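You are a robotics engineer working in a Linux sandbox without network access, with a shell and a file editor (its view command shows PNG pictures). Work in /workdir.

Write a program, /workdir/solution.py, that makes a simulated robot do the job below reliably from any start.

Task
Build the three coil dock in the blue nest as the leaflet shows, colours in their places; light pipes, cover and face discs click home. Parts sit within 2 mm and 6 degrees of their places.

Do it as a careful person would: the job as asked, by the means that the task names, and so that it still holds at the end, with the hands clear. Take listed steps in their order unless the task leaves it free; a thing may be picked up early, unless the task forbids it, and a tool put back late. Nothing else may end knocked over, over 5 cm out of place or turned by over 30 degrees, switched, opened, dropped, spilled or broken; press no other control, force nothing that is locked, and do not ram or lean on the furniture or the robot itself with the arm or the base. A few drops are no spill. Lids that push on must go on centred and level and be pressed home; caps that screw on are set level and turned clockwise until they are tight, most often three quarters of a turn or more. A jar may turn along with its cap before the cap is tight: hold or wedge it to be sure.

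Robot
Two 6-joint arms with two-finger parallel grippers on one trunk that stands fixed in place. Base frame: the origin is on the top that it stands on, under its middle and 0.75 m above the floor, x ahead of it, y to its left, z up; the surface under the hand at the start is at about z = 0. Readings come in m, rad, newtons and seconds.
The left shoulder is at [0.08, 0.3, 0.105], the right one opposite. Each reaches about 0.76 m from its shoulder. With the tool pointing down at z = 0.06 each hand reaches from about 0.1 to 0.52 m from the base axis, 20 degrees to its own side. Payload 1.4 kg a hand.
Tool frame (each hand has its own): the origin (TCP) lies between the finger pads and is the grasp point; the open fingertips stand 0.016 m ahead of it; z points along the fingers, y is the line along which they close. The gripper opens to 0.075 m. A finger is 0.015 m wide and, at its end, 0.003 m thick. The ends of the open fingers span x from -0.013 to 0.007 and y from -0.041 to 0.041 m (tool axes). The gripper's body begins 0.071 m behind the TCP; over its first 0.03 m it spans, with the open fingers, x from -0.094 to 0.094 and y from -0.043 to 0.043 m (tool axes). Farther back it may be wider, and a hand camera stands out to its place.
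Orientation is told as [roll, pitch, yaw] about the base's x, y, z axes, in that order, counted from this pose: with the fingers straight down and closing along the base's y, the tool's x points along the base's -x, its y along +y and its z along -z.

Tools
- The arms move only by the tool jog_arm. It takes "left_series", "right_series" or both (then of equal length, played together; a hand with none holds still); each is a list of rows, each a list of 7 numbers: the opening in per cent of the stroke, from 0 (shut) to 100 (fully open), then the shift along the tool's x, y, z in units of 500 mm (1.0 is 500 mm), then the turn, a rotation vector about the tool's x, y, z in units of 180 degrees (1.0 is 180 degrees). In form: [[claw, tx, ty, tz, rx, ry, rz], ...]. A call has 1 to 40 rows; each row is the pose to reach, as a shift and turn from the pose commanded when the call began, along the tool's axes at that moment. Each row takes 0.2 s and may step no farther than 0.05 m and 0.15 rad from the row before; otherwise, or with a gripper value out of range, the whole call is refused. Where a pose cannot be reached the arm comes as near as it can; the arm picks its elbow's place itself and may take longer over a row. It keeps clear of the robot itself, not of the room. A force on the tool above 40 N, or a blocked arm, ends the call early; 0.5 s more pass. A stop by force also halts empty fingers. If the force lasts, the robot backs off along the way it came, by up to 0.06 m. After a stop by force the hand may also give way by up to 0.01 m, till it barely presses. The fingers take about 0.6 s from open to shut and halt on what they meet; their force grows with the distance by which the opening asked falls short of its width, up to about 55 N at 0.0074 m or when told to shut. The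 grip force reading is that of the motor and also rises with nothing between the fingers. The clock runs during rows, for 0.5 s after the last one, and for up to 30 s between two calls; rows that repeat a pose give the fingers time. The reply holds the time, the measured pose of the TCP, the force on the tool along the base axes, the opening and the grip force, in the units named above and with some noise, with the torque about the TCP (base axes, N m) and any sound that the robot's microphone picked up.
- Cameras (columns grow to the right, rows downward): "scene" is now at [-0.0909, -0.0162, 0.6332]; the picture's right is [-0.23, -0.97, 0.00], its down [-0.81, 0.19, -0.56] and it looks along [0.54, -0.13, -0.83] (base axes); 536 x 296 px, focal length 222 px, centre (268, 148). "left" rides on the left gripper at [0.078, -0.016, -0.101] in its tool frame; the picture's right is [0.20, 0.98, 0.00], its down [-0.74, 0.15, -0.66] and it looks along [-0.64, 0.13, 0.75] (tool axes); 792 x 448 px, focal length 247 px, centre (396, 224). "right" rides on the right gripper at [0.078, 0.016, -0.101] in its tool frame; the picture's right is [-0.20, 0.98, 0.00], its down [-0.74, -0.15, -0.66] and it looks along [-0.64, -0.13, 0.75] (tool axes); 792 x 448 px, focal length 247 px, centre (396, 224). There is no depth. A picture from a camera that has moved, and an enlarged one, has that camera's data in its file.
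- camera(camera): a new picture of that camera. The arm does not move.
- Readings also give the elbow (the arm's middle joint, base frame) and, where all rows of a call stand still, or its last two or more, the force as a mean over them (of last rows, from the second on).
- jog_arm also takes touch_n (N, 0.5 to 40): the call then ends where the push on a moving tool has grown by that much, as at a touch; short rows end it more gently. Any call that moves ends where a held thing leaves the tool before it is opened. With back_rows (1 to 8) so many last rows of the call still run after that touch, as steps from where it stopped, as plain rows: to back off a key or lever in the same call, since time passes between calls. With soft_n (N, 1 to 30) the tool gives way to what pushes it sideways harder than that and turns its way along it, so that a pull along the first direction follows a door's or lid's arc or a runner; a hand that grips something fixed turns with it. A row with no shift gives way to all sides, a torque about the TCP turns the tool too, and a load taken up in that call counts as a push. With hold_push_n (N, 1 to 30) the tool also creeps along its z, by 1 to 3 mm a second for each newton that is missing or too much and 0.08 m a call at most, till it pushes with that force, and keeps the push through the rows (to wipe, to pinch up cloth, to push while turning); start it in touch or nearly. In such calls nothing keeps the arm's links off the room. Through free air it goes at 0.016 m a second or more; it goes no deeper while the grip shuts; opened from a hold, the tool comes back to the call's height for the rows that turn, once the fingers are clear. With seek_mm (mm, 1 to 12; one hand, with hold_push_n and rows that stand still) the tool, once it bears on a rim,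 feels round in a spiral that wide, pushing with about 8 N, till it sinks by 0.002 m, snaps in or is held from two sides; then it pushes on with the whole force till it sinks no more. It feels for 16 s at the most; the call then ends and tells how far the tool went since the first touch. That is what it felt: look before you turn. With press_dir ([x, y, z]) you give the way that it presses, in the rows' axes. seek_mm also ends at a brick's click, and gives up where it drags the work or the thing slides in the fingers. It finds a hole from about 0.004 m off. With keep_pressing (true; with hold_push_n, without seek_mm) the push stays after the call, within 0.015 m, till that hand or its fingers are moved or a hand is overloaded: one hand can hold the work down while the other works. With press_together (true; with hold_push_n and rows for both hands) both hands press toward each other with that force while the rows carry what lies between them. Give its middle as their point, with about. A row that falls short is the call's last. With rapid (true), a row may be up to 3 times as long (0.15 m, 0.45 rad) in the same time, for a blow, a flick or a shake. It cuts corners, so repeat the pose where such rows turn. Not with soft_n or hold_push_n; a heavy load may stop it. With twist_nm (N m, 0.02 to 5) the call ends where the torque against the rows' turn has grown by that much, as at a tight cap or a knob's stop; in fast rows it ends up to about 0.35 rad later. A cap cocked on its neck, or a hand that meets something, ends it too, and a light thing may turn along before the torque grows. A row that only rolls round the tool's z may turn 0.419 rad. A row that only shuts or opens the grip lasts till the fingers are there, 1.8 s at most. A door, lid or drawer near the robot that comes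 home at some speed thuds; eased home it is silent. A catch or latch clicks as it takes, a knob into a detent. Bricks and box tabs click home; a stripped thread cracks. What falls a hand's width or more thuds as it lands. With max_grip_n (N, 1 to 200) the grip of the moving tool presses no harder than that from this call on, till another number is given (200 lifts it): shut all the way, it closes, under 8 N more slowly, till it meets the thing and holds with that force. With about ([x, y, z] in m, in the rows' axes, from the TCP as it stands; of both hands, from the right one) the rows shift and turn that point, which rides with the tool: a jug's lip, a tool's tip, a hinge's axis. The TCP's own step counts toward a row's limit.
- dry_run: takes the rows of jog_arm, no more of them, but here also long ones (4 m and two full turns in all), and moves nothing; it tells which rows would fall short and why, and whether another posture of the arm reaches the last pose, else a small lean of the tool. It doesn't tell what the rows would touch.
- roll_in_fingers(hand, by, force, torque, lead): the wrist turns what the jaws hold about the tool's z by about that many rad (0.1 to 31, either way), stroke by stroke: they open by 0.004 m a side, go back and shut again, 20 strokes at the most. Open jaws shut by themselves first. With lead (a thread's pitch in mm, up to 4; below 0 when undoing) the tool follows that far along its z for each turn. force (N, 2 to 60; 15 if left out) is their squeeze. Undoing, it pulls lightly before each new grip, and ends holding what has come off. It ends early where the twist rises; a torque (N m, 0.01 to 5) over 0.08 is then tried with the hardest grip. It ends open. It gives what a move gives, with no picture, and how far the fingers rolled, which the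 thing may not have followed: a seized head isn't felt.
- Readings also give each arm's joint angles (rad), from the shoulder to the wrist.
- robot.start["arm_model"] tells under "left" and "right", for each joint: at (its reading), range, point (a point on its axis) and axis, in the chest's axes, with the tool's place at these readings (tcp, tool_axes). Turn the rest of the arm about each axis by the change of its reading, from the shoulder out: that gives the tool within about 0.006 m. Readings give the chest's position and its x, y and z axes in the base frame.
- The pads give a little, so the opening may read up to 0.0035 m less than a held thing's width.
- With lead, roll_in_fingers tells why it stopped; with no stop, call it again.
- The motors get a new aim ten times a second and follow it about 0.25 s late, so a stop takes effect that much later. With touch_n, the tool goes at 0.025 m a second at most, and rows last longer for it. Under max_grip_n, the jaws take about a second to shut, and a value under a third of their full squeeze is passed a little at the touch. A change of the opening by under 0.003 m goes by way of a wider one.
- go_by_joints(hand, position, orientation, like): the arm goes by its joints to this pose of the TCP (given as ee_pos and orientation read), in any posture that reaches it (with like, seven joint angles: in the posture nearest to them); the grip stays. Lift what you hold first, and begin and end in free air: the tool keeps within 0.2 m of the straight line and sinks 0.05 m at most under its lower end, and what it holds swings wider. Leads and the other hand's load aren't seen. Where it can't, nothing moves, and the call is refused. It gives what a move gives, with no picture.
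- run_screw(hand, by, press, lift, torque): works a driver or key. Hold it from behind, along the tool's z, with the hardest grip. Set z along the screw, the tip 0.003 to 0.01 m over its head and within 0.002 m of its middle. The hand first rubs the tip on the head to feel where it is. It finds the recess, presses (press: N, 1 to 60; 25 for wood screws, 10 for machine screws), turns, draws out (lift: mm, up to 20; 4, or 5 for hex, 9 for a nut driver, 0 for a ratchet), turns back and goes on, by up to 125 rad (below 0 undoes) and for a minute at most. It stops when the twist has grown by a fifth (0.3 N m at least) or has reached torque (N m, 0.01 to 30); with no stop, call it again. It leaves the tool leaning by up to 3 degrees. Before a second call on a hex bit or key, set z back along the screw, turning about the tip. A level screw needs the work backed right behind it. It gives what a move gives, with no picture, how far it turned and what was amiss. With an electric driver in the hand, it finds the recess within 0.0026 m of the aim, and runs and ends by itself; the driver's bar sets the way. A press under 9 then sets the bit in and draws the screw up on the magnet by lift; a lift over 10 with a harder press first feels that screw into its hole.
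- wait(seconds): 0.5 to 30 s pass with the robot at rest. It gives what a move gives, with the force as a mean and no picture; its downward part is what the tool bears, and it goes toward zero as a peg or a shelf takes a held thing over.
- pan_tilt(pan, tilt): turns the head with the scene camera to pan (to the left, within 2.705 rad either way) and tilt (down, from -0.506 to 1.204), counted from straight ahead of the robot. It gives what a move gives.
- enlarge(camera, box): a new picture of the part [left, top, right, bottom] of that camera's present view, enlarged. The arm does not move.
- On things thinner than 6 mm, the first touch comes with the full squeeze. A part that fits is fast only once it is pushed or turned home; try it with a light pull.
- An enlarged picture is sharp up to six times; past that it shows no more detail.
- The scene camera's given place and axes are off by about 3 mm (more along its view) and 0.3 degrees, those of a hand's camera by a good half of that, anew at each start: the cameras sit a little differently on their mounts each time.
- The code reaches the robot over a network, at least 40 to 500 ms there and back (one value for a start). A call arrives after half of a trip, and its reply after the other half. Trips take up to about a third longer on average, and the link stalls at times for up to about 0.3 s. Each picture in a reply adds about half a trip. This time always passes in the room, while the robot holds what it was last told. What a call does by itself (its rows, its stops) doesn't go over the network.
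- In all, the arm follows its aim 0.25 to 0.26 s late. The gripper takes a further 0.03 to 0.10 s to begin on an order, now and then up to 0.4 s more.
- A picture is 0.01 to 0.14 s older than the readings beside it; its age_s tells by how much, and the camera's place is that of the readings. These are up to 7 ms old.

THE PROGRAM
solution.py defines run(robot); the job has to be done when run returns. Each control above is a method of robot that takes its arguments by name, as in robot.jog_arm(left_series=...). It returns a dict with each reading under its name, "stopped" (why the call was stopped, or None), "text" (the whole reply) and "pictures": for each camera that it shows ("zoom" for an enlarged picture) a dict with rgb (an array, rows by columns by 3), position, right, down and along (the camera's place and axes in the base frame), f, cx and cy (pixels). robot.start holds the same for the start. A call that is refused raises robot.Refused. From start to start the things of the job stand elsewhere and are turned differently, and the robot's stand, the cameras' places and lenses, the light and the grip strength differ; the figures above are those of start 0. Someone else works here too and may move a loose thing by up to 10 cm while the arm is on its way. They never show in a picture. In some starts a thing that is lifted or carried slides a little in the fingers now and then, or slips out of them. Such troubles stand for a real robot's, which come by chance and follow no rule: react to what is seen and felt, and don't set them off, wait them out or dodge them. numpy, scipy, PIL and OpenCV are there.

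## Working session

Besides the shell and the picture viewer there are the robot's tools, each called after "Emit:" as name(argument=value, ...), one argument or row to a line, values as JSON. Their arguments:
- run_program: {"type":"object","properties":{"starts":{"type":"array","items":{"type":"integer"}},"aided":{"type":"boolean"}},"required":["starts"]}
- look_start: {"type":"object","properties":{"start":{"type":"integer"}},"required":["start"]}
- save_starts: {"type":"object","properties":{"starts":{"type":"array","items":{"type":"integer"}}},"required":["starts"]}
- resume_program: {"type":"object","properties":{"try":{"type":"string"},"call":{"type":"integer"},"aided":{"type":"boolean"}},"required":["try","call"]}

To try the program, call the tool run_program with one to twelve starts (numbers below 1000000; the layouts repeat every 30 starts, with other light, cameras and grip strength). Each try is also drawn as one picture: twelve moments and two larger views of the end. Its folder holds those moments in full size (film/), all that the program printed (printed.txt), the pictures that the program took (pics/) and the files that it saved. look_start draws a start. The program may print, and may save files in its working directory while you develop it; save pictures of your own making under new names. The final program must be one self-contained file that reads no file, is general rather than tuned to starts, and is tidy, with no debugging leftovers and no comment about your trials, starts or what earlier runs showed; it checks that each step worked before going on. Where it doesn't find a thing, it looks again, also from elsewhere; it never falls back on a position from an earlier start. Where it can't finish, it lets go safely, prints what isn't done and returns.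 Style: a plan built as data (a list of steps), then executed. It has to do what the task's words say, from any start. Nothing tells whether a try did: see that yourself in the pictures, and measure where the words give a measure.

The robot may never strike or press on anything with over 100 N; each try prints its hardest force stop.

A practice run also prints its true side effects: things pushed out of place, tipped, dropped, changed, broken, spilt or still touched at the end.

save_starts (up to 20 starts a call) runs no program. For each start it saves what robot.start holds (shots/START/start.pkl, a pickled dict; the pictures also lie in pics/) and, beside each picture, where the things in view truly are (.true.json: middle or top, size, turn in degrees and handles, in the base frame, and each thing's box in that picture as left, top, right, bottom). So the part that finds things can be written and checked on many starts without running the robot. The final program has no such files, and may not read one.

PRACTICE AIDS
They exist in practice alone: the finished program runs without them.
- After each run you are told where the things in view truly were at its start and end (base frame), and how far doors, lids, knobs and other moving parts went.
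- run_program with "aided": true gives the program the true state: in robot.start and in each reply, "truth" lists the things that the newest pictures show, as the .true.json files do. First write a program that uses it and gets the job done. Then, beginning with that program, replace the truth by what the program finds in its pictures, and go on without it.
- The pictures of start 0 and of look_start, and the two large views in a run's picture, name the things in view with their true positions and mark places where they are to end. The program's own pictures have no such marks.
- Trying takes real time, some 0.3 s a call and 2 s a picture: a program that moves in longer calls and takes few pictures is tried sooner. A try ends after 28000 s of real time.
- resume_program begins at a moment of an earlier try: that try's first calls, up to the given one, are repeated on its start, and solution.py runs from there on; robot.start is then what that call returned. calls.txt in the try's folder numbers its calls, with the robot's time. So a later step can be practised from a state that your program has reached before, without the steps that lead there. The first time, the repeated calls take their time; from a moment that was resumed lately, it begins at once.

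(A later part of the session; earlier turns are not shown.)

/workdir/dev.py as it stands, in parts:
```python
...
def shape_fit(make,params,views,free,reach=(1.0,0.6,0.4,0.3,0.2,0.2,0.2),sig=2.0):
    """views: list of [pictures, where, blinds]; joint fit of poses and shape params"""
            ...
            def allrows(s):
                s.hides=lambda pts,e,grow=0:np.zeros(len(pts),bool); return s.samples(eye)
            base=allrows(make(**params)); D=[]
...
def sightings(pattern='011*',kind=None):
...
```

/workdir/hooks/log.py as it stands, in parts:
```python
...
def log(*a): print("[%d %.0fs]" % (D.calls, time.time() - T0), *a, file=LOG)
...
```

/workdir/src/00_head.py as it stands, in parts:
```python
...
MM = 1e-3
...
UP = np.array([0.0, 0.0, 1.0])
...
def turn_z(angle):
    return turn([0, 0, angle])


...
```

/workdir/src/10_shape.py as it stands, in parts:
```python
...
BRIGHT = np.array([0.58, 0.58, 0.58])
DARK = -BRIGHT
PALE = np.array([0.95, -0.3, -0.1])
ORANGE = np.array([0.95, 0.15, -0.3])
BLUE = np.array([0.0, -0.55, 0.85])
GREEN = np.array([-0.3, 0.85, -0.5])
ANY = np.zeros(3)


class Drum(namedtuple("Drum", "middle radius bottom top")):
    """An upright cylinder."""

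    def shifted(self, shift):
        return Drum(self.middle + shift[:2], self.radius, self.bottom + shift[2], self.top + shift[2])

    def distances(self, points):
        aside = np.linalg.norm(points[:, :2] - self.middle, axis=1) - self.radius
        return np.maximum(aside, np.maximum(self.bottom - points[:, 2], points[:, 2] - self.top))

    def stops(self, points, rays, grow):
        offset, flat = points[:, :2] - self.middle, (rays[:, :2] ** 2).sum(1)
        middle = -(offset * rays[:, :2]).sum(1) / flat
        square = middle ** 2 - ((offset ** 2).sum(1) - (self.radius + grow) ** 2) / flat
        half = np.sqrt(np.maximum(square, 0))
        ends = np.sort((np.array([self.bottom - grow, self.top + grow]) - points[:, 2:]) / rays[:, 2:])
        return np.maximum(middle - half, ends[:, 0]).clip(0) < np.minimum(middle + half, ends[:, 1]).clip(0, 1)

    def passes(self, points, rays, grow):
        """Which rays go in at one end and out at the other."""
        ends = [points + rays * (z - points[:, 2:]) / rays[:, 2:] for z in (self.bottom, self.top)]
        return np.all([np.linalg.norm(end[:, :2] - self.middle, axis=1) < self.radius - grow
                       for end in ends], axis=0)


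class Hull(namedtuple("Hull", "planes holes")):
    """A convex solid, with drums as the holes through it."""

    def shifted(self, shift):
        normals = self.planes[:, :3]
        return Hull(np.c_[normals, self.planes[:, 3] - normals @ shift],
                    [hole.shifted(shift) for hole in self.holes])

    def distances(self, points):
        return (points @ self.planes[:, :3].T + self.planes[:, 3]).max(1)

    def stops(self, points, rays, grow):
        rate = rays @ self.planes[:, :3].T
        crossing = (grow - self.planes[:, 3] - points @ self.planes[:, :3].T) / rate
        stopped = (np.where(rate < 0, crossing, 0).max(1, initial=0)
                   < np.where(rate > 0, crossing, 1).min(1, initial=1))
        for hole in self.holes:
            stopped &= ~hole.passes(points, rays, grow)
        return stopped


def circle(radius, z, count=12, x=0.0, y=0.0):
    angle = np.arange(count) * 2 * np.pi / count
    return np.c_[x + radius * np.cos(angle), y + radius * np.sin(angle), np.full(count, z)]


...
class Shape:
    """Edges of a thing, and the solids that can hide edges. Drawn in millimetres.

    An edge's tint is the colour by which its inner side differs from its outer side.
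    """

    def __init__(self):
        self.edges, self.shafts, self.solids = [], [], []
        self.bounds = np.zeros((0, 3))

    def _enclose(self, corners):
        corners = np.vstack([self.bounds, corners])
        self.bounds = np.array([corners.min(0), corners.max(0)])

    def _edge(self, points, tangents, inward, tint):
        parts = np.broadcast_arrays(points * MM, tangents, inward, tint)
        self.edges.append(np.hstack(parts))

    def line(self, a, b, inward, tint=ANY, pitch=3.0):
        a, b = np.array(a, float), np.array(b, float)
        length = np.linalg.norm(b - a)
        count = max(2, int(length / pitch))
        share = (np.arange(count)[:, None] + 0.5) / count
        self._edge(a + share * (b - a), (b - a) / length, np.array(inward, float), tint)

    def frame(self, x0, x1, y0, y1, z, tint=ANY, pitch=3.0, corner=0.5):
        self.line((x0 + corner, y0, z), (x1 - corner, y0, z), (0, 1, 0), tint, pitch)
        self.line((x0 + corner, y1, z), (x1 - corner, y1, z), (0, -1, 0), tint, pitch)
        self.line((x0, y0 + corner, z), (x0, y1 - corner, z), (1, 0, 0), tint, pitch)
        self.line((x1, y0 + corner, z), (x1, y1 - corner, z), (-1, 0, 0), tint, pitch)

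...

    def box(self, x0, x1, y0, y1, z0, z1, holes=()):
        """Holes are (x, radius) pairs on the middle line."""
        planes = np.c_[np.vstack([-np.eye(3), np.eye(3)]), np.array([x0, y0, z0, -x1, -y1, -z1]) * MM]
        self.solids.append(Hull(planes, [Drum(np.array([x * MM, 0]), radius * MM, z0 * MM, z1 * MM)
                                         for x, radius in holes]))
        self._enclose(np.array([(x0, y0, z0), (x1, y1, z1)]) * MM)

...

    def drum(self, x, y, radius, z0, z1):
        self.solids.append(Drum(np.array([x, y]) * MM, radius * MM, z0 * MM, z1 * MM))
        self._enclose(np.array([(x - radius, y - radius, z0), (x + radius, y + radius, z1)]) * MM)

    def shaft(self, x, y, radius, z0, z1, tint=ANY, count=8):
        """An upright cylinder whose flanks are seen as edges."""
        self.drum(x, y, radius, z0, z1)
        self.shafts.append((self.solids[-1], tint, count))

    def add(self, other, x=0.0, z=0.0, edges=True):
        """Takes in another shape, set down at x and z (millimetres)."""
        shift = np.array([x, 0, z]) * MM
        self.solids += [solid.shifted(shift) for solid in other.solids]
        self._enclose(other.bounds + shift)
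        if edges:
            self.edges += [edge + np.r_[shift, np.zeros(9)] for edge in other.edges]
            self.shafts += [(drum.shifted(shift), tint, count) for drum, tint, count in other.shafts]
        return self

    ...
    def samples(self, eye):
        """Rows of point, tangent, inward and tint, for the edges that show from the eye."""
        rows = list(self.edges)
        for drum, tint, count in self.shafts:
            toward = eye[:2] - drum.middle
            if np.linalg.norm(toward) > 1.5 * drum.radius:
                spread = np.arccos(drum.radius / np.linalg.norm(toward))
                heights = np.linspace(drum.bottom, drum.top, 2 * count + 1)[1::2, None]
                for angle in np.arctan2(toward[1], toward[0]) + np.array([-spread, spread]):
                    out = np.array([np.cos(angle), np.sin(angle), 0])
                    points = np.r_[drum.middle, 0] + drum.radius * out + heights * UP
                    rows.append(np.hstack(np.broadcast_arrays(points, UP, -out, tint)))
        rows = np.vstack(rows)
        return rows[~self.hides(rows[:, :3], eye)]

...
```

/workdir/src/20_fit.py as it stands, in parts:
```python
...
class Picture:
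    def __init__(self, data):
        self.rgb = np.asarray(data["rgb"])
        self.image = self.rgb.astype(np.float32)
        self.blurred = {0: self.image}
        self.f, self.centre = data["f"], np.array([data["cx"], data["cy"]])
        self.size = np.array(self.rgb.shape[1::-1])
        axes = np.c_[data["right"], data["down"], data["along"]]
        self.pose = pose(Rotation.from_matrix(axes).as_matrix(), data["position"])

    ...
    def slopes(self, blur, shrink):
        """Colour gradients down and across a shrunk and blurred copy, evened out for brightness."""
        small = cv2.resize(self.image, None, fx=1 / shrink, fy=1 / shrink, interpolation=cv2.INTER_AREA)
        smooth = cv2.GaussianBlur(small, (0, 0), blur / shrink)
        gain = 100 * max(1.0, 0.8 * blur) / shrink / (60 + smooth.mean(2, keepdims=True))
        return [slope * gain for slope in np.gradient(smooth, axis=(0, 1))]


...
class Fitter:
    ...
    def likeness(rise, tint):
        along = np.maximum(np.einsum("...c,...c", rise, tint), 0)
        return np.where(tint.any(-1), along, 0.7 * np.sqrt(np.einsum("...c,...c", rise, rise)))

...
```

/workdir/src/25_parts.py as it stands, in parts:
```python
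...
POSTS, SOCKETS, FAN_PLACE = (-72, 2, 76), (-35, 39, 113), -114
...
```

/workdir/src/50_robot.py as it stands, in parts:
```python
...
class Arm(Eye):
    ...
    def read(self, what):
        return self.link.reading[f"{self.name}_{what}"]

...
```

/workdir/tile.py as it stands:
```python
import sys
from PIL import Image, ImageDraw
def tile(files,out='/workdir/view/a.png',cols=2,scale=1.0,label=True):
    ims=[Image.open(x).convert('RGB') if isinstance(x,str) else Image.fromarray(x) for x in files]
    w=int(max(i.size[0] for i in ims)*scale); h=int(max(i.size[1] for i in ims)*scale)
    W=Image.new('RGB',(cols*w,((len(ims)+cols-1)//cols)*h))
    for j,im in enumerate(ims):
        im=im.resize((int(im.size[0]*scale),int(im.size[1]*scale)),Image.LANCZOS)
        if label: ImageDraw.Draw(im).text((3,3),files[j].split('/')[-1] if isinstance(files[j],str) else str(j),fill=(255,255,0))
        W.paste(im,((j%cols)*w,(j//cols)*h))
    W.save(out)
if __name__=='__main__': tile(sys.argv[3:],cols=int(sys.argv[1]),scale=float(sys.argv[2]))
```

View /workdir/view/a.png

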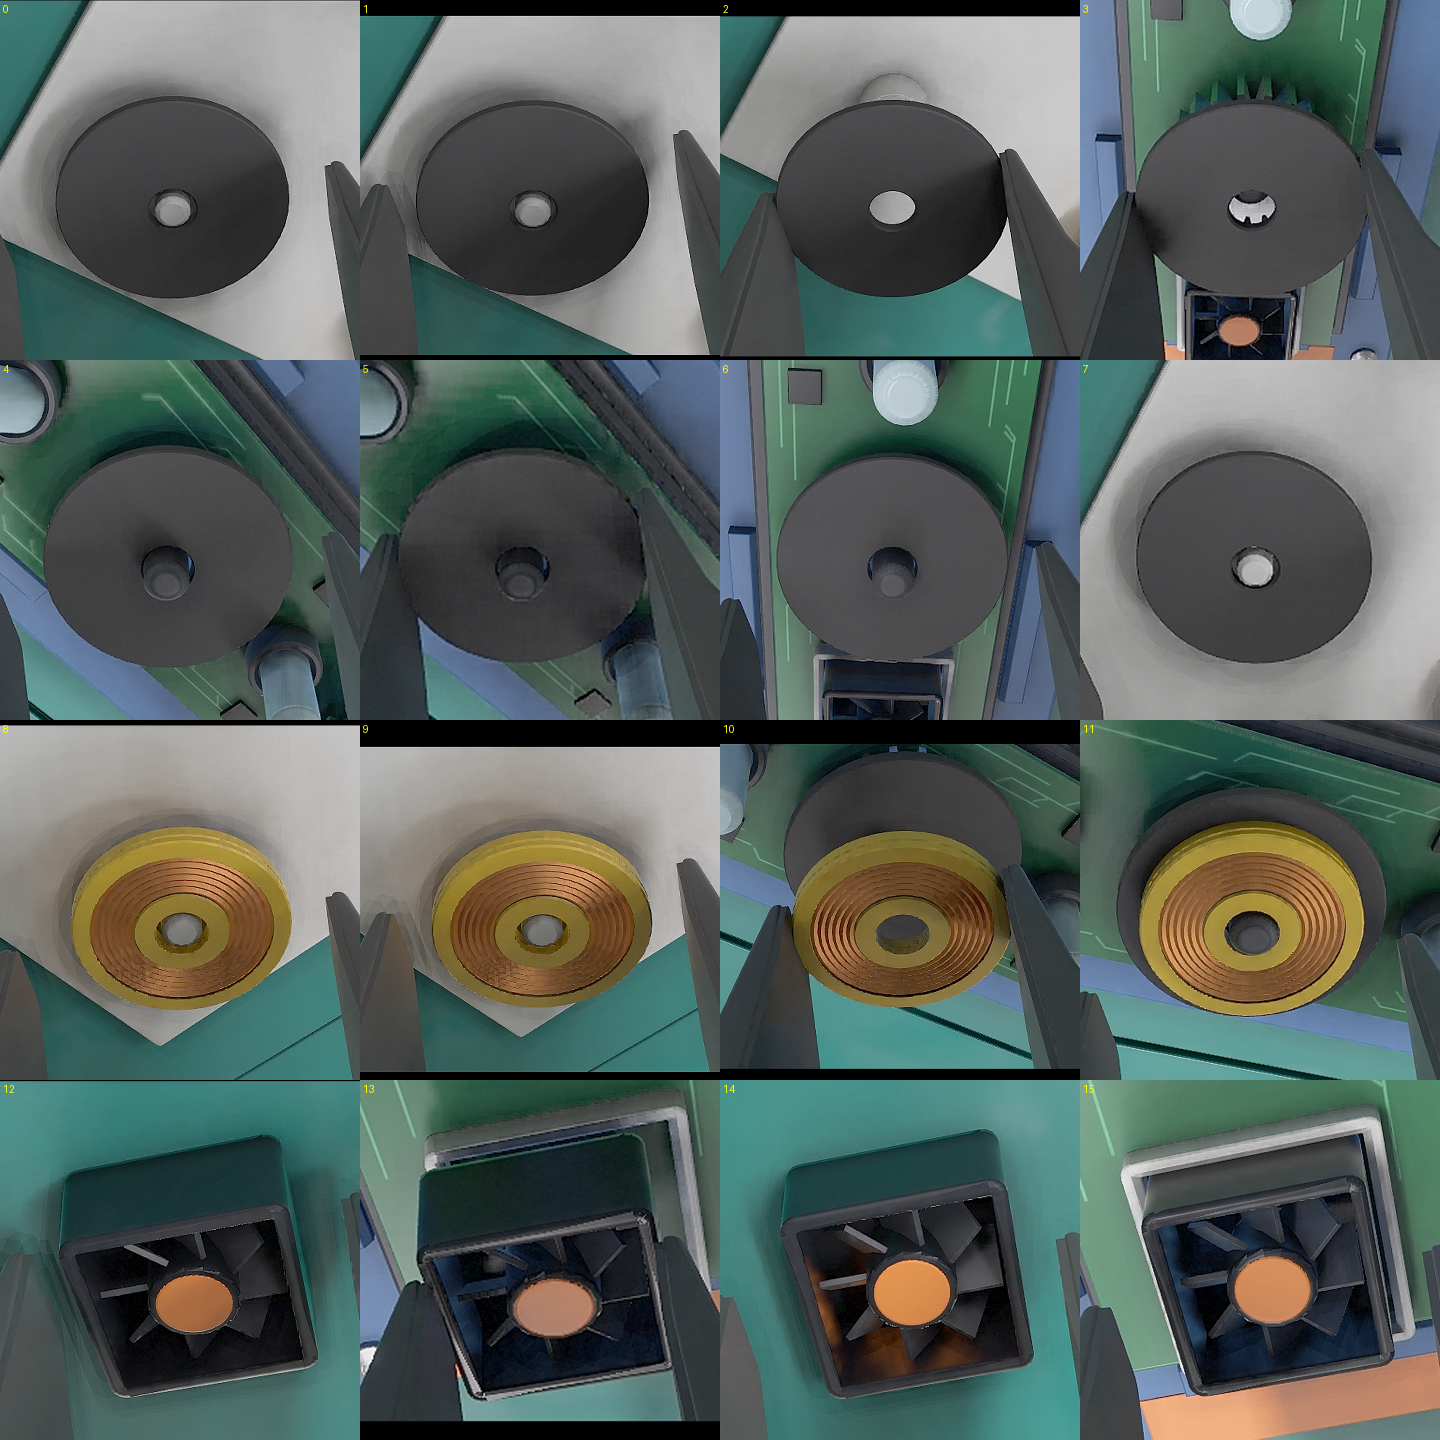

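```bash
cd /workdir && python - <<'E'
p='src/10_shape.py'; s=open(p).read()
def rep(a,b,n=1):
    global s
    assert s.count(a)>=1,a
    s=s.replace(a,b)
rep('''class Drum(namedtuple("Drum", "middle radius bottom top")):
    """An upright cylinder."""

    def shifted(self, shift):
        return Drum(self.middle + shift[:2], self.radius, self.bottom + shift[2], self.top + shift[2])
''','''class Drum(namedtuple("Drum", "middle radius bottom top bore", defaults=[0.0])):
    """An upright cylinder, perhaps with a bore of that radius."""

    def shifted(self, shift):
        return self._replace(middle=self.middle + shift[:2], bottom=self.bottom + shift[2],
                             top=self.top + shift[2])
''')
rep('''        return np.maximum(middle - half, ends[:, 0]).clip(0) < np.minimum(middle + half, ends[:, 1]).clip(0, 1)
''','''        enter, leave = np.maximum(middle - half, ends[:, 0]), np.minimum(middle + half, ends[:, 1])
        stopped = enter.clip(0) < leave.clip(0, 1)
        return stopped & ~self.passes(points, rays, grow) if self.bore else stopped
''')
rep('''        """Which rays go in at one end and out at the other."""
        ends = [points + rays * (z - points[:, 2:]) / rays[:, 2:] for z in (self.bottom, self.top)]
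        return np.all([np.linalg.norm(end[:, :2] - self.middle, axis=1) < self.radius - grow
''','''        """Which rays leave by the bore without meeting its wall."""
        ends = [points + rays * ((z - points[:, 2:]) / rays[:, 2:]).clip(0) for z in (self.bottom, self.top)]
        return np.all([np.linalg.norm(end[:, :2] - self.middle, axis=1) < self.bore - grow
''')
rep('with drums as the holes through it','with the bores of drums as the holes through it')
rep('''    An edge's tint is the colour by which its inner side differs from its outer side.
''','''    An edge's tint is the colour by which its inner side differs from its outer side. Some edges
    show only to an eye that is INSIDE or OUTSIDE of them.
''')
rep('ANY = np.zeros(3)\n','ANY = np.zeros(3)\nALWAYS, INSIDE, OUTSIDE = 0, 1, -1\n')
rep('''    def _edge(self, points, tangents, inward, tint):
        parts = np.broadcast_arrays(points * MM, tangents, inward, tint)
        self.edges.append(np.hstack(parts))

    def line(self, a, b, inward, tint=ANY, pitch=3.0):''','''    def _edge(self, points, tangents, inward, tint, shows):
        parts = np.broadcast_arrays(points * MM, tangents, inward, tint)
        self.edges.append(np.c_[np.hstack(parts), np.full(len(points), shows)])

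    def line(self, a, b, inward, tint=ANY, pitch=3.0, shows=ALWAYS):''')
rep('np.array(inward, float), tint)','np.array(inward, float), tint, shows)')
a=s.index('    def frame('); b=s.index('    def box(')
s=s[:a]+'''    def frame(self, x0, x1, y0, y1, z, tint=ANY, pitch=3.0, corner=0.5, shows=ALWAYS):
        for y, inward in ((y0, 1), (y1, -1)):
            self.line((x0 + corner, y, z), (x1 - corner, y, z), (0, inward, 0), tint, pitch, shows)
        for x, inward in ((x0, 1), (x1, -1)):
            self.line((x, y0 + corner, z), (x, y1 - corner, z), (inward, 0, 0), tint, pitch, shows)

    def ring(self, x, y, z, radius, tint=ANY, count=24, shows=ALWAYS):
        out = circle(1, 0, count)
        self._edge((x, y, z) + radius * out, np.cross(UP, out), -out, tint, shows)

'''+s[b:]
rep('''        self.solids.append(Hull(planes, [Drum(np.array([x * MM, 0]), radius * MM, z0 * MM, z1 * MM)
                                         for x, radius in holes]))''','''        self.solids.append(Hull(planes, [Drum(np.array([x, 0]) * MM, *np.array([bore, z0, z1, bore]) * MM)
                                         for x, bore in holes]))''')
rep('''    def drum(self, x, y, radius, z0, z1):
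        self.solids.append(Drum(np.array([x, y]) * MM, radius * MM, z0 * MM, z1 * MM))''','''    def drum(self, x, y, radius, z0, z1, bore=0.0):
        self.solids.append(Drum(np.array([x, y]) * MM, *np.array([radius, z0, z1, bore]) * MM))''')
rep('np.zeros(9)]','np.zeros(10)]')
rep('''        rows = list(self.edges)
''','''        rows = np.vstack(self.edges)
        rows = [rows[rows[:, 12] * ((eye - rows[:, :3]) * rows[:, 6:9]).sum(1) >= 0, :12]]
''')
open(p,'w').write(s)
p='src/20_fit.py'; s=open(p).read()
rep('''        along = np.maximum(np.einsum("...c,...c", rise, tint), 0)
        return np.where(tint.any(-1), along, 0.7 * np.sqrt(np.einsum("...c,...c", rise, rise)))''',
'''        """An edge of another tint than expected still counts, but for less."""
        size = np.sqrt(np.einsum("...c,...c", rise, rise))
        return np.maximum(np.einsum("...c,...c", rise, tint), np.where(tint.any(-1), 0.15, 0.7) * size)''')
rep('''        small = cv2.resize(self.image, None, fx=1 / shrink, fy=1 / shrink, interpolation=cv2.INTER_AREA)
        smooth = cv2.GaussianBlur(small, (0, 0), blur / shrink)
        gain = 100 * max(1.0, 0.8 * blur) / shrink / (60 + smooth.mean(2, keepdims=True))
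        return [slope * gain for slope in np.gradient(smooth, axis=(0, 1))]''',
'''        if (key := ("slopes", round(4 * np.log(blur)), shrink)) not in self.kept:
            small = cv2.resize(self.image, None, fx=1 / shrink, fy=1 / shrink, interpolation=cv2.INTER_AREA)
            smooth = cv2.GaussianBlur(small, (0, 0), blur / shrink)
            gain = 100 * max(1.0, 0.8 * blur) / shrink / (60 + smooth.mean(2, keepdims=True))
            self.kept[key] = [slope * gain for slope in np.gradient(smooth, axis=(0, 1))]
        return self.kept[key]''')
rep('self.blurred','self.kept')
open(p,'w').write(s)
E
cat > /tmp/d.py <<'E'
exec(open('/workdir/dev.py').read())
def fan(o=12.8,zt=12.7,ob=12.8,zb=.3,i=11.5,zi=12.9,h=4.7,zh=13):
    s=Shape(); s.frame(-o,o,-o,o,zt,DARK,1.9,2,INSIDE); s.frame(-ob,ob,-ob,ob,zb,DARK,1.9,2,OUTSIDE); s.frame(-i,i,-i,i,zi,ANY,2.3,2,OUTSIDE); s.ring(0,0,zh,h,ORANGE,32)
    s.box(-12.5,12.5,-12.5,12.5,.5,12.5); return s
def pipe(r=5,zb=1.2,zt=22.3,rt=3.5,top=24):
    s=Shape(); s.shaft(0,0,r,zb,zt,PALE,14); s.ring(0,0,zb,r,PALE,36); s.ring(0,0,zt,r,count=36); s.ring(0,0,top,rt,count=20); return s
def ferrite(r=21.9,zt=2.3,zb=.1,h=4.4):
    s=Shape(); s.ring(0,0,zt,r,DARK,64,INSIDE); s.ring(0,0,zb,r,DARK,64,OUTSIDE); s.ring(0,0,zt,h,BRIGHT,20,OUTSIDE); s.ring(0,0,zb,h,BRIGHT,20,INSIDE); s.drum(0,0,r,zb,zt,h); return s
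def sink(h=4.35,r=17,w0=1.1,w1=.7,z=10):
    s=Shape(); s.ring(0,0,z,h); s.drum(0,0,11,0,z)
    for k in range(20):
        spin=turn_z(k*np.pi/10)
        for a in(-1,1): s.line(spin@(12,a*w0,z),spin@(16.6,a*w1,z),spin@(0,-a,0),PALE,1.6)
        s.line(spin@(r,-.4,z),spin@(r,.4,z),spin@(-1,0,0),PALE)
    return s
def coilm(R):
    def f(r=R,c=R-3,hub=8,h=4.35,zt=3.9,zb=.1,zc=4):
        s=Shape(); s.ring(0,0,zt,r,count=48,shows=INSIDE); s.ring(0,0,zb,r,count=48,shows=OUTSIDE); s.ring(0,0,zc,c,count=40); s.ring(0,0,zc,hub,count=24); s.ring(0,0,zt,h,count=20,shows=OUTSIDE); s.drum(0,0,r,zb,zt,h); return s
    return f
import inspect
for kind,make,free in (('fan',fan,'zt ob i zi h zh'),('pipe',pipe,'zb r rt top'),('ferrite',ferrite,'zt h'),('sink',sink,'h w0 w1'),('yellow coil',coilm(18),'c hub h zt zc'),('blue coil',coilm(21.4),'c hub h zt zc'),('red coil',coilm(14.35),'c hub h zt zc')):
    P={k:v.default for k,v in inspect.signature(make).parameters.items()}
    V=[[d['pictures'],d['pose'],d['blinds']] for d in sightings(kind=kind) if d['support']>.7][:40]
    print(kind,len(V),end=' '); shape_fit(make,P,V,free.split(),reach=(.6,.4,.3,.2,.2,.2),sig=.5)
E
sed -i 's/s.hides=lambda pts,e,grow=0:np.zeros(len(pts),bool); return s.samples(eye)/s.hides=lambda pts,e,grow=0:np.zeros(len(pts),bool); s.edges=[e*np.r_[np.ones(12),0] for e in s.edges]; return s.samples(eye)/' dev.py; time python /tmp/d.py
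```

```text
fan 28 zt=12.74(0.11) ob=12.59(0.06) i=11.03(0.04) zi=13.09(0.12) h=4.50(0.02) zh=12.45(0.08)
pipe 40 zb=1.07(0.17) r=4.96(0.03) rt=3.26(0.02) top=24.52(0.04)
ferrite 40 zt=1.62(0.09) h=4.35(0.02)
sink 40 h=4.34(0.01) w0=1.23(0.01) w1=0.75(0.01)
yellow coil 16 c=14.95(0.03) hub=8.08(0.02) h=4.39(0.05) zt=4.11(0.12) zc=4.02(0.08)
blue coil 20 c=18.41(0.03) hub=8.02(0.02) h=4.33(0.04) zt=3.98(0.13) zc=3.83(0.09)
red coil 18 c=11.10(0.03) hub=8.25(0.02) h=4.33(0.04) zt=3.99(0.12) zc=4.31(0.08)
real	0m11.574s
user	0m10.487s
sys	0m0.992s
```

```bash
cd /workdir && cat > /tmp/d2.py <<'E'
exec(open('/workdir/dev.py').read())
import inspect
def nest(L=155,W=45,base=0,sx=147,sy=37,sz=11,sr=3.8,e0=136.9,e1=141.3,ey=20,r0=78,r1=122,y0=30.9,y1=35.3,rz=14,o0=154,o1=142.8,oy=28,oz=11):
    s,top=Shape(),10
    s.frame(-L,L,-W,W,top,BLUE,pitch=5.1); s.frame(-L,L,-W,W,base,pitch=10.4); s.box(-L,L,-W,W,base,top); s.frame(-o0,-o1,-oy,oy,oz,ORANGE,pitch=3.1)
    for a in(-1,1):
        R=[(*sorted((a*e0,a*e1)),-ey,ey)]
        for b in(-1,1): s.ring(a*sx,b*sy,sz,sr,PALE,16); R.append((*sorted((a*r0,a*r1)),*sorted((b*y0,b*y1))))
        for r in R: s.frame(*r,rz,pitch=5.1); s.box(*r,top,rz)
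    return s
def floor(FL=135,FW=29,rim=3,PL=130.1,PW=24.5,pz=7.5,q0=129.3,q1=106.2,qy=22,qz=11.5,rw=1.8,ry=19.7,ribz=11.5,cr=7.8,cz=11.5,pr=3.9,sh=30.3,tr=2.2,tz=32,fb=0):
    s=Shape(); s.frame(-FL,FL,-FW,FW,rim,DARK,pitch=5.1); s.frame(-FL,FL,-FW,FW,fb,DARK,pitch=10.4); s.box(-FL,FL,-FW,FW,fb,rim)
    s.frame(-PL,PL,-PW,PW,pz,pitch=8.3); s.box(-PL,PL,-PW,PW,rim,pz); s.frame(-q0,-q1,-qy,qy,qz,ORANGE); s.box(-q0,-q1,-qy,qy,3,qz)
    for x in(-100,*SOCKETS): s.frame(x-rw,x+rw,-ry,ry,ribz,pitch=4); s.box(x-rw,x+rw,-ry,ry,3,ribz)
    for x in POSTS: s.ring(x,0,cz,cr); s.drum(x,0,cr,3,cz); s.shaft(x,0,pr,cz,sh); s.ring(x,0,sh,pr,count=16); s.ring(x,0,tz,tr,count=12)
    return s
def board(BL=130,BW=24.5,sr=7.2,si=5.5,sz=6.9,fo=15.8,fi=13.5,fz=6.5,chip=2.9):
    s=Shape(); s.frame(-BL,BL,-BW,BW,1.6,GREEN,pitch=5.1); s.box(-BL,BL,-BW,BW,0,1.6)
    for x in POSTS: s.ring(x,0,1.6,4.5,-GREEN,16)
    for x in SOCKETS:
        s.ring(x,0,sz,sr); s.ring(x,0,sz,si,count=16); s.ring(x,0,1.6,sr,-GREEN); s.drum(x,0,sr,1.6,sz)
        for a in(-1,1): s.frame(x+a*6.5-3,x+a*6.5+3,-a*17-3,-a*17+3,chip,-GREEN,2)
    for h,t in((fo,PALE),(fi,-PALE)): s.frame(FAN_PLACE-h,FAN_PLACE+h,-h,h,fz,t,corner=2,pitch=3.1)
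    s.box(FAN_PLACE-fo,FAN_PLACE+fo,-fo,fo,1.6,fz); return s
df=lambda f:{k:v.default for k,v in inspect.signature(f).parameters.items()}
D=list(sightings()); stage={}; seen=set()
for d in D:
    run=d['name'][:6]
    if d['kind']!='nest': stage[run]=d['kind']
    d['stage']=stage.get(run,'floor')
view=lambda d:[d['pictures'],d['pose'],d['blinds']]
R=(.8,.5,.3,.2,.2,.2)
V=[view(d) for d in D if d['kind']=='nest' and d['stage']=='floor'][:]; V=[v for v,d in zip(V,[d for d in D if d['kind']=='nest' and d['stage']=='floor']) ]
print(len(V)); PN=shape_fit(nest,df(nest),V,'W base sx sy sz sr e0 e1 y0 y1 rz o0 o1 oy oz'.split(),R,.7)
V=[view(d) for d in D if d['kind']=='floor']; print(len(V)); PF=shape_fit(floor,df(floor),V,'FW rim PL PW pz q0 q1 qy qz rw ribz cr cz pr sh tr'.split(),R,.7)
V=[view(d) for d in D if d['kind']=='board']; print(len(V)); PB=shape_fit(board,df(board),V,'BW sr si sz fo fi fz chip'.split(),R,.7)
def dock(fz=10,bz=22): return nest(**PN).add(floor(**PF),0,fz).add(board(**PB),0,bz)
V=[view(d) for d in D if d['kind']=='nest' and d['stage'] in('fan',)]; print(len(V)); shape_fit(dock,df(dock),V,['fz','bz'],R,1)
def dock(fz=10): return nest(**PN).add(floor(**PF),0,fz)
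V=[view(d) for d in D if d['kind']=='nest' and d['stage'] in('board',)]; print(len(V)); shape_fit(dock,df(dock),V,['fz'],R,1)
E
time python /tmp/d2.py; grep -h CHECK runs/011_start2*/log.txt | cut -c1-75 | cut -d']' -f2
```

```text
 CHECK floor r(-0.2 0.0 -0.0) t(-0.2 -0.1 1.3) errs [ -3.  14.  -4.
 CHECK board r(0.3 -0.0 0.1) t(-0.4 0.1 1.0) errs [ -1.  16.  -8. 
 CHECK fan r(-6.5 -0.7 -0.1) t(0.1 -0.2 0.6) errs [ -0.  16.  -6.
 CHECK light pipe r(0.7 0.3 -0.0) t(0.0 0.1 0.1) errs [ -1.  19. 
 CHECK light pipe r(-0.3 0.8 0.0) t(0.1 -0.3 -0.1) errs [  2.  15
 CHECK light pipe r(-0.3 -0.4 -0.0) t(0.2 0.2 0.4) errs [  2.  13
 CHECK heat sink r(-0.1 0.2 0.0) t(-0.1 0.0 1.0) errs [  0.  12. 
 CHECK heat sink r(-0.1 -0.3 -0.0) t(-0.1 0.1 1.0) errs [  2.  11
 CHECK heat sink r(-0.1 0.4 0.0) t(0.2 -0.0 1.1) errs [  3.   8. 
 CHECK ferrite r(0.7 -3.8 0.0) t(-0.7 -0.2 -0.0) errs [  4.   7. 
 CHECK ferrite r(1.0 -5.7 0.1) t(-0.7 -0.7 -0.2) errs [  5.   8. 
 CHECK ferrite r(8.2 -8.7 0.6) t(-2.0 -2.6 2.3) errs [  5.   8.  
 CHECK blue coil r(0.2 -0.3 0.0) t(-0.1 -0.2 0.1) errs [  6.   8.
 CHECK yellow coil r(-0.0 -0.3 -0.0) t(0.0 -0.1 -0.0) errs [  7. 
 CHECK red coil r(0.7 -0.4 0.0) t(-0.1 -0.2 0.1) errs [  7.   9. 
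 CHECK floor r(0.4 -0.1 0.0) t(0.4 0.0 1.1) errs [ 13.   1.   8. -2
 CHECK board r(-0.6 0.2 0.1) t(-0.3 -0.3 1.0) errs [ 11.   3.   6
 CHECK fan r(-1.0 -0.0 -0.2) t(-0.4 0.1 0.7) errs [ 12.   2.   5.
 CHECK light pipe r(0.2 0.8 -0.0) t(-0.1 -0.1 0.0) errs [ 14.  -2
 CHECK light pipe r(0.4 0.3 -0.0) t(-0.1 0.1 -0.0) errs [ 14.  -3
 CHECK light pipe r(0.5 -0.5 0.0) t(-0.1 0.3 -0.3) errs [ 13.  -4
 CHECK heat sink r(-0.0 0.4 0.0) t(0.1 -0.0 1.3) errs [ 14.  -4. 
 CHECK heat sink r(-0.2 -0.1 -0.0) t(-0.0 0.0 0.6) errs [ 13.  -6
 CHECK heat sink r(0.6 0.4 -0.0) t(0.2 -0.1 0.5) errs [ 13.  -6. 
 CHECK ferrite r(1.1 -3.2 0.0) t(-0.4 -0.1 0.8) errs [ 12.  -7.  
 CHECK ferrite r(3.2 -2.5 0.1) t(-0.7 -0.4 -0.5) errs [ 12.  -8. 
 CHECK ferrite r(3.5 -3.1 0.1) t(-0.7 -0.1 0.1) errs [ 11.  -8.  
 CHECK blue coil r(0.1 -0.3 0.0) t(-0.3 0.2 0.9) errs [ 11.  -9. 
 CHECK yellow coil r(-0.1 -0.5 -0.0) t(-0.0 -0.1 -0.0) errs [ 10.
 CHECK red coil r(0.1 -0.7 0.0) t(-0.3 0.2 0.7) errs [ 10.  -9.  bash:  3168 Killed                     python /tmp/d2.py

real	1m15.068s
user	0m16.522s
sys	0m23.534s
```

```bash
cd /workdir && free -m; cat /sys/fs/cgroup/memory.max 2>/dev/null; nproc; df -h /workdir | tail -1; python - <<'E'
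s=open('/tmp/d2.py').read()
s=s.replace("D=list(sightings()); stage={}; seen=set()\nfor d in D:","D=[]; stage={}\nfor d in sightings():")
s=s.replace("    d['stage']=stage.get(run,'floor')\n","    d['stage']=stage.get(run,'floor')\n    if d['stage'] in('floor','board','fan') and d['kind']!='fan': D.append(d)\n")
s=s.replace("view=lambda d:[d['pictures'],d['pose'],d['blinds']]","""def view(d):
    for e in D:
        for p in e['pictures']: p.kept={0:p.image}
    return [d['pictures'],d['pose'],d['blinds']]""")
open('/tmp/d2.py','w').write(s)
E
time python /tmp/d2.py
```

```text
               total        used        free      shared  buff/cache   available
Mem:            3984         258        3826          13          47        3726
Swap:              0           0           0
2
/dev/vda        252G  3.2G   78G   4% /
20
W=44.81(0.05) base=2.19(0.20) sx=147.11(0.14) sy=36.96(0.06) sz=11.63(0.12) sr=3.83(0.04) e0=136.90(0.15) e1=141.40(0.15) y0=30.69(0.05) y1=35.33(0.05) rz=14.14(0.07) o0=154.15(0.27) o1=142.90(0.26) oy=27.95(0.13) oz=11.17(0.22)
28
FW=29.36(0.02) rim=2.38(0.06) PL=129.68(0.10) PW=24.83(0.02) pz=8.25(0.06) q0=129.15(0.09) q1=105.97(0.06) qy=22.00(0.05) qz=11.62(0.09) rw=1.83(0.01) ribz=11.71(0.05) cr=7.76(0.02) cz=11.55(0.06) pr=3.81(0.01) sh=30.46(0.05) tr=2.34(0.02)
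30
BW=24.32(0.02) sr=7.22(0.01) si=5.13(0.02) sz=7.72(0.02) fo=15.73(0.08) fi=13.18(0.08) fz=4.96(0.09) chip=2.43(0.03)
16
fz=9.81(0.05) bz=22.34(0.04)
19
fz=10.49(0.06)
real	0m24.796s
user	0m23.962s
sys	0m0.669s
```

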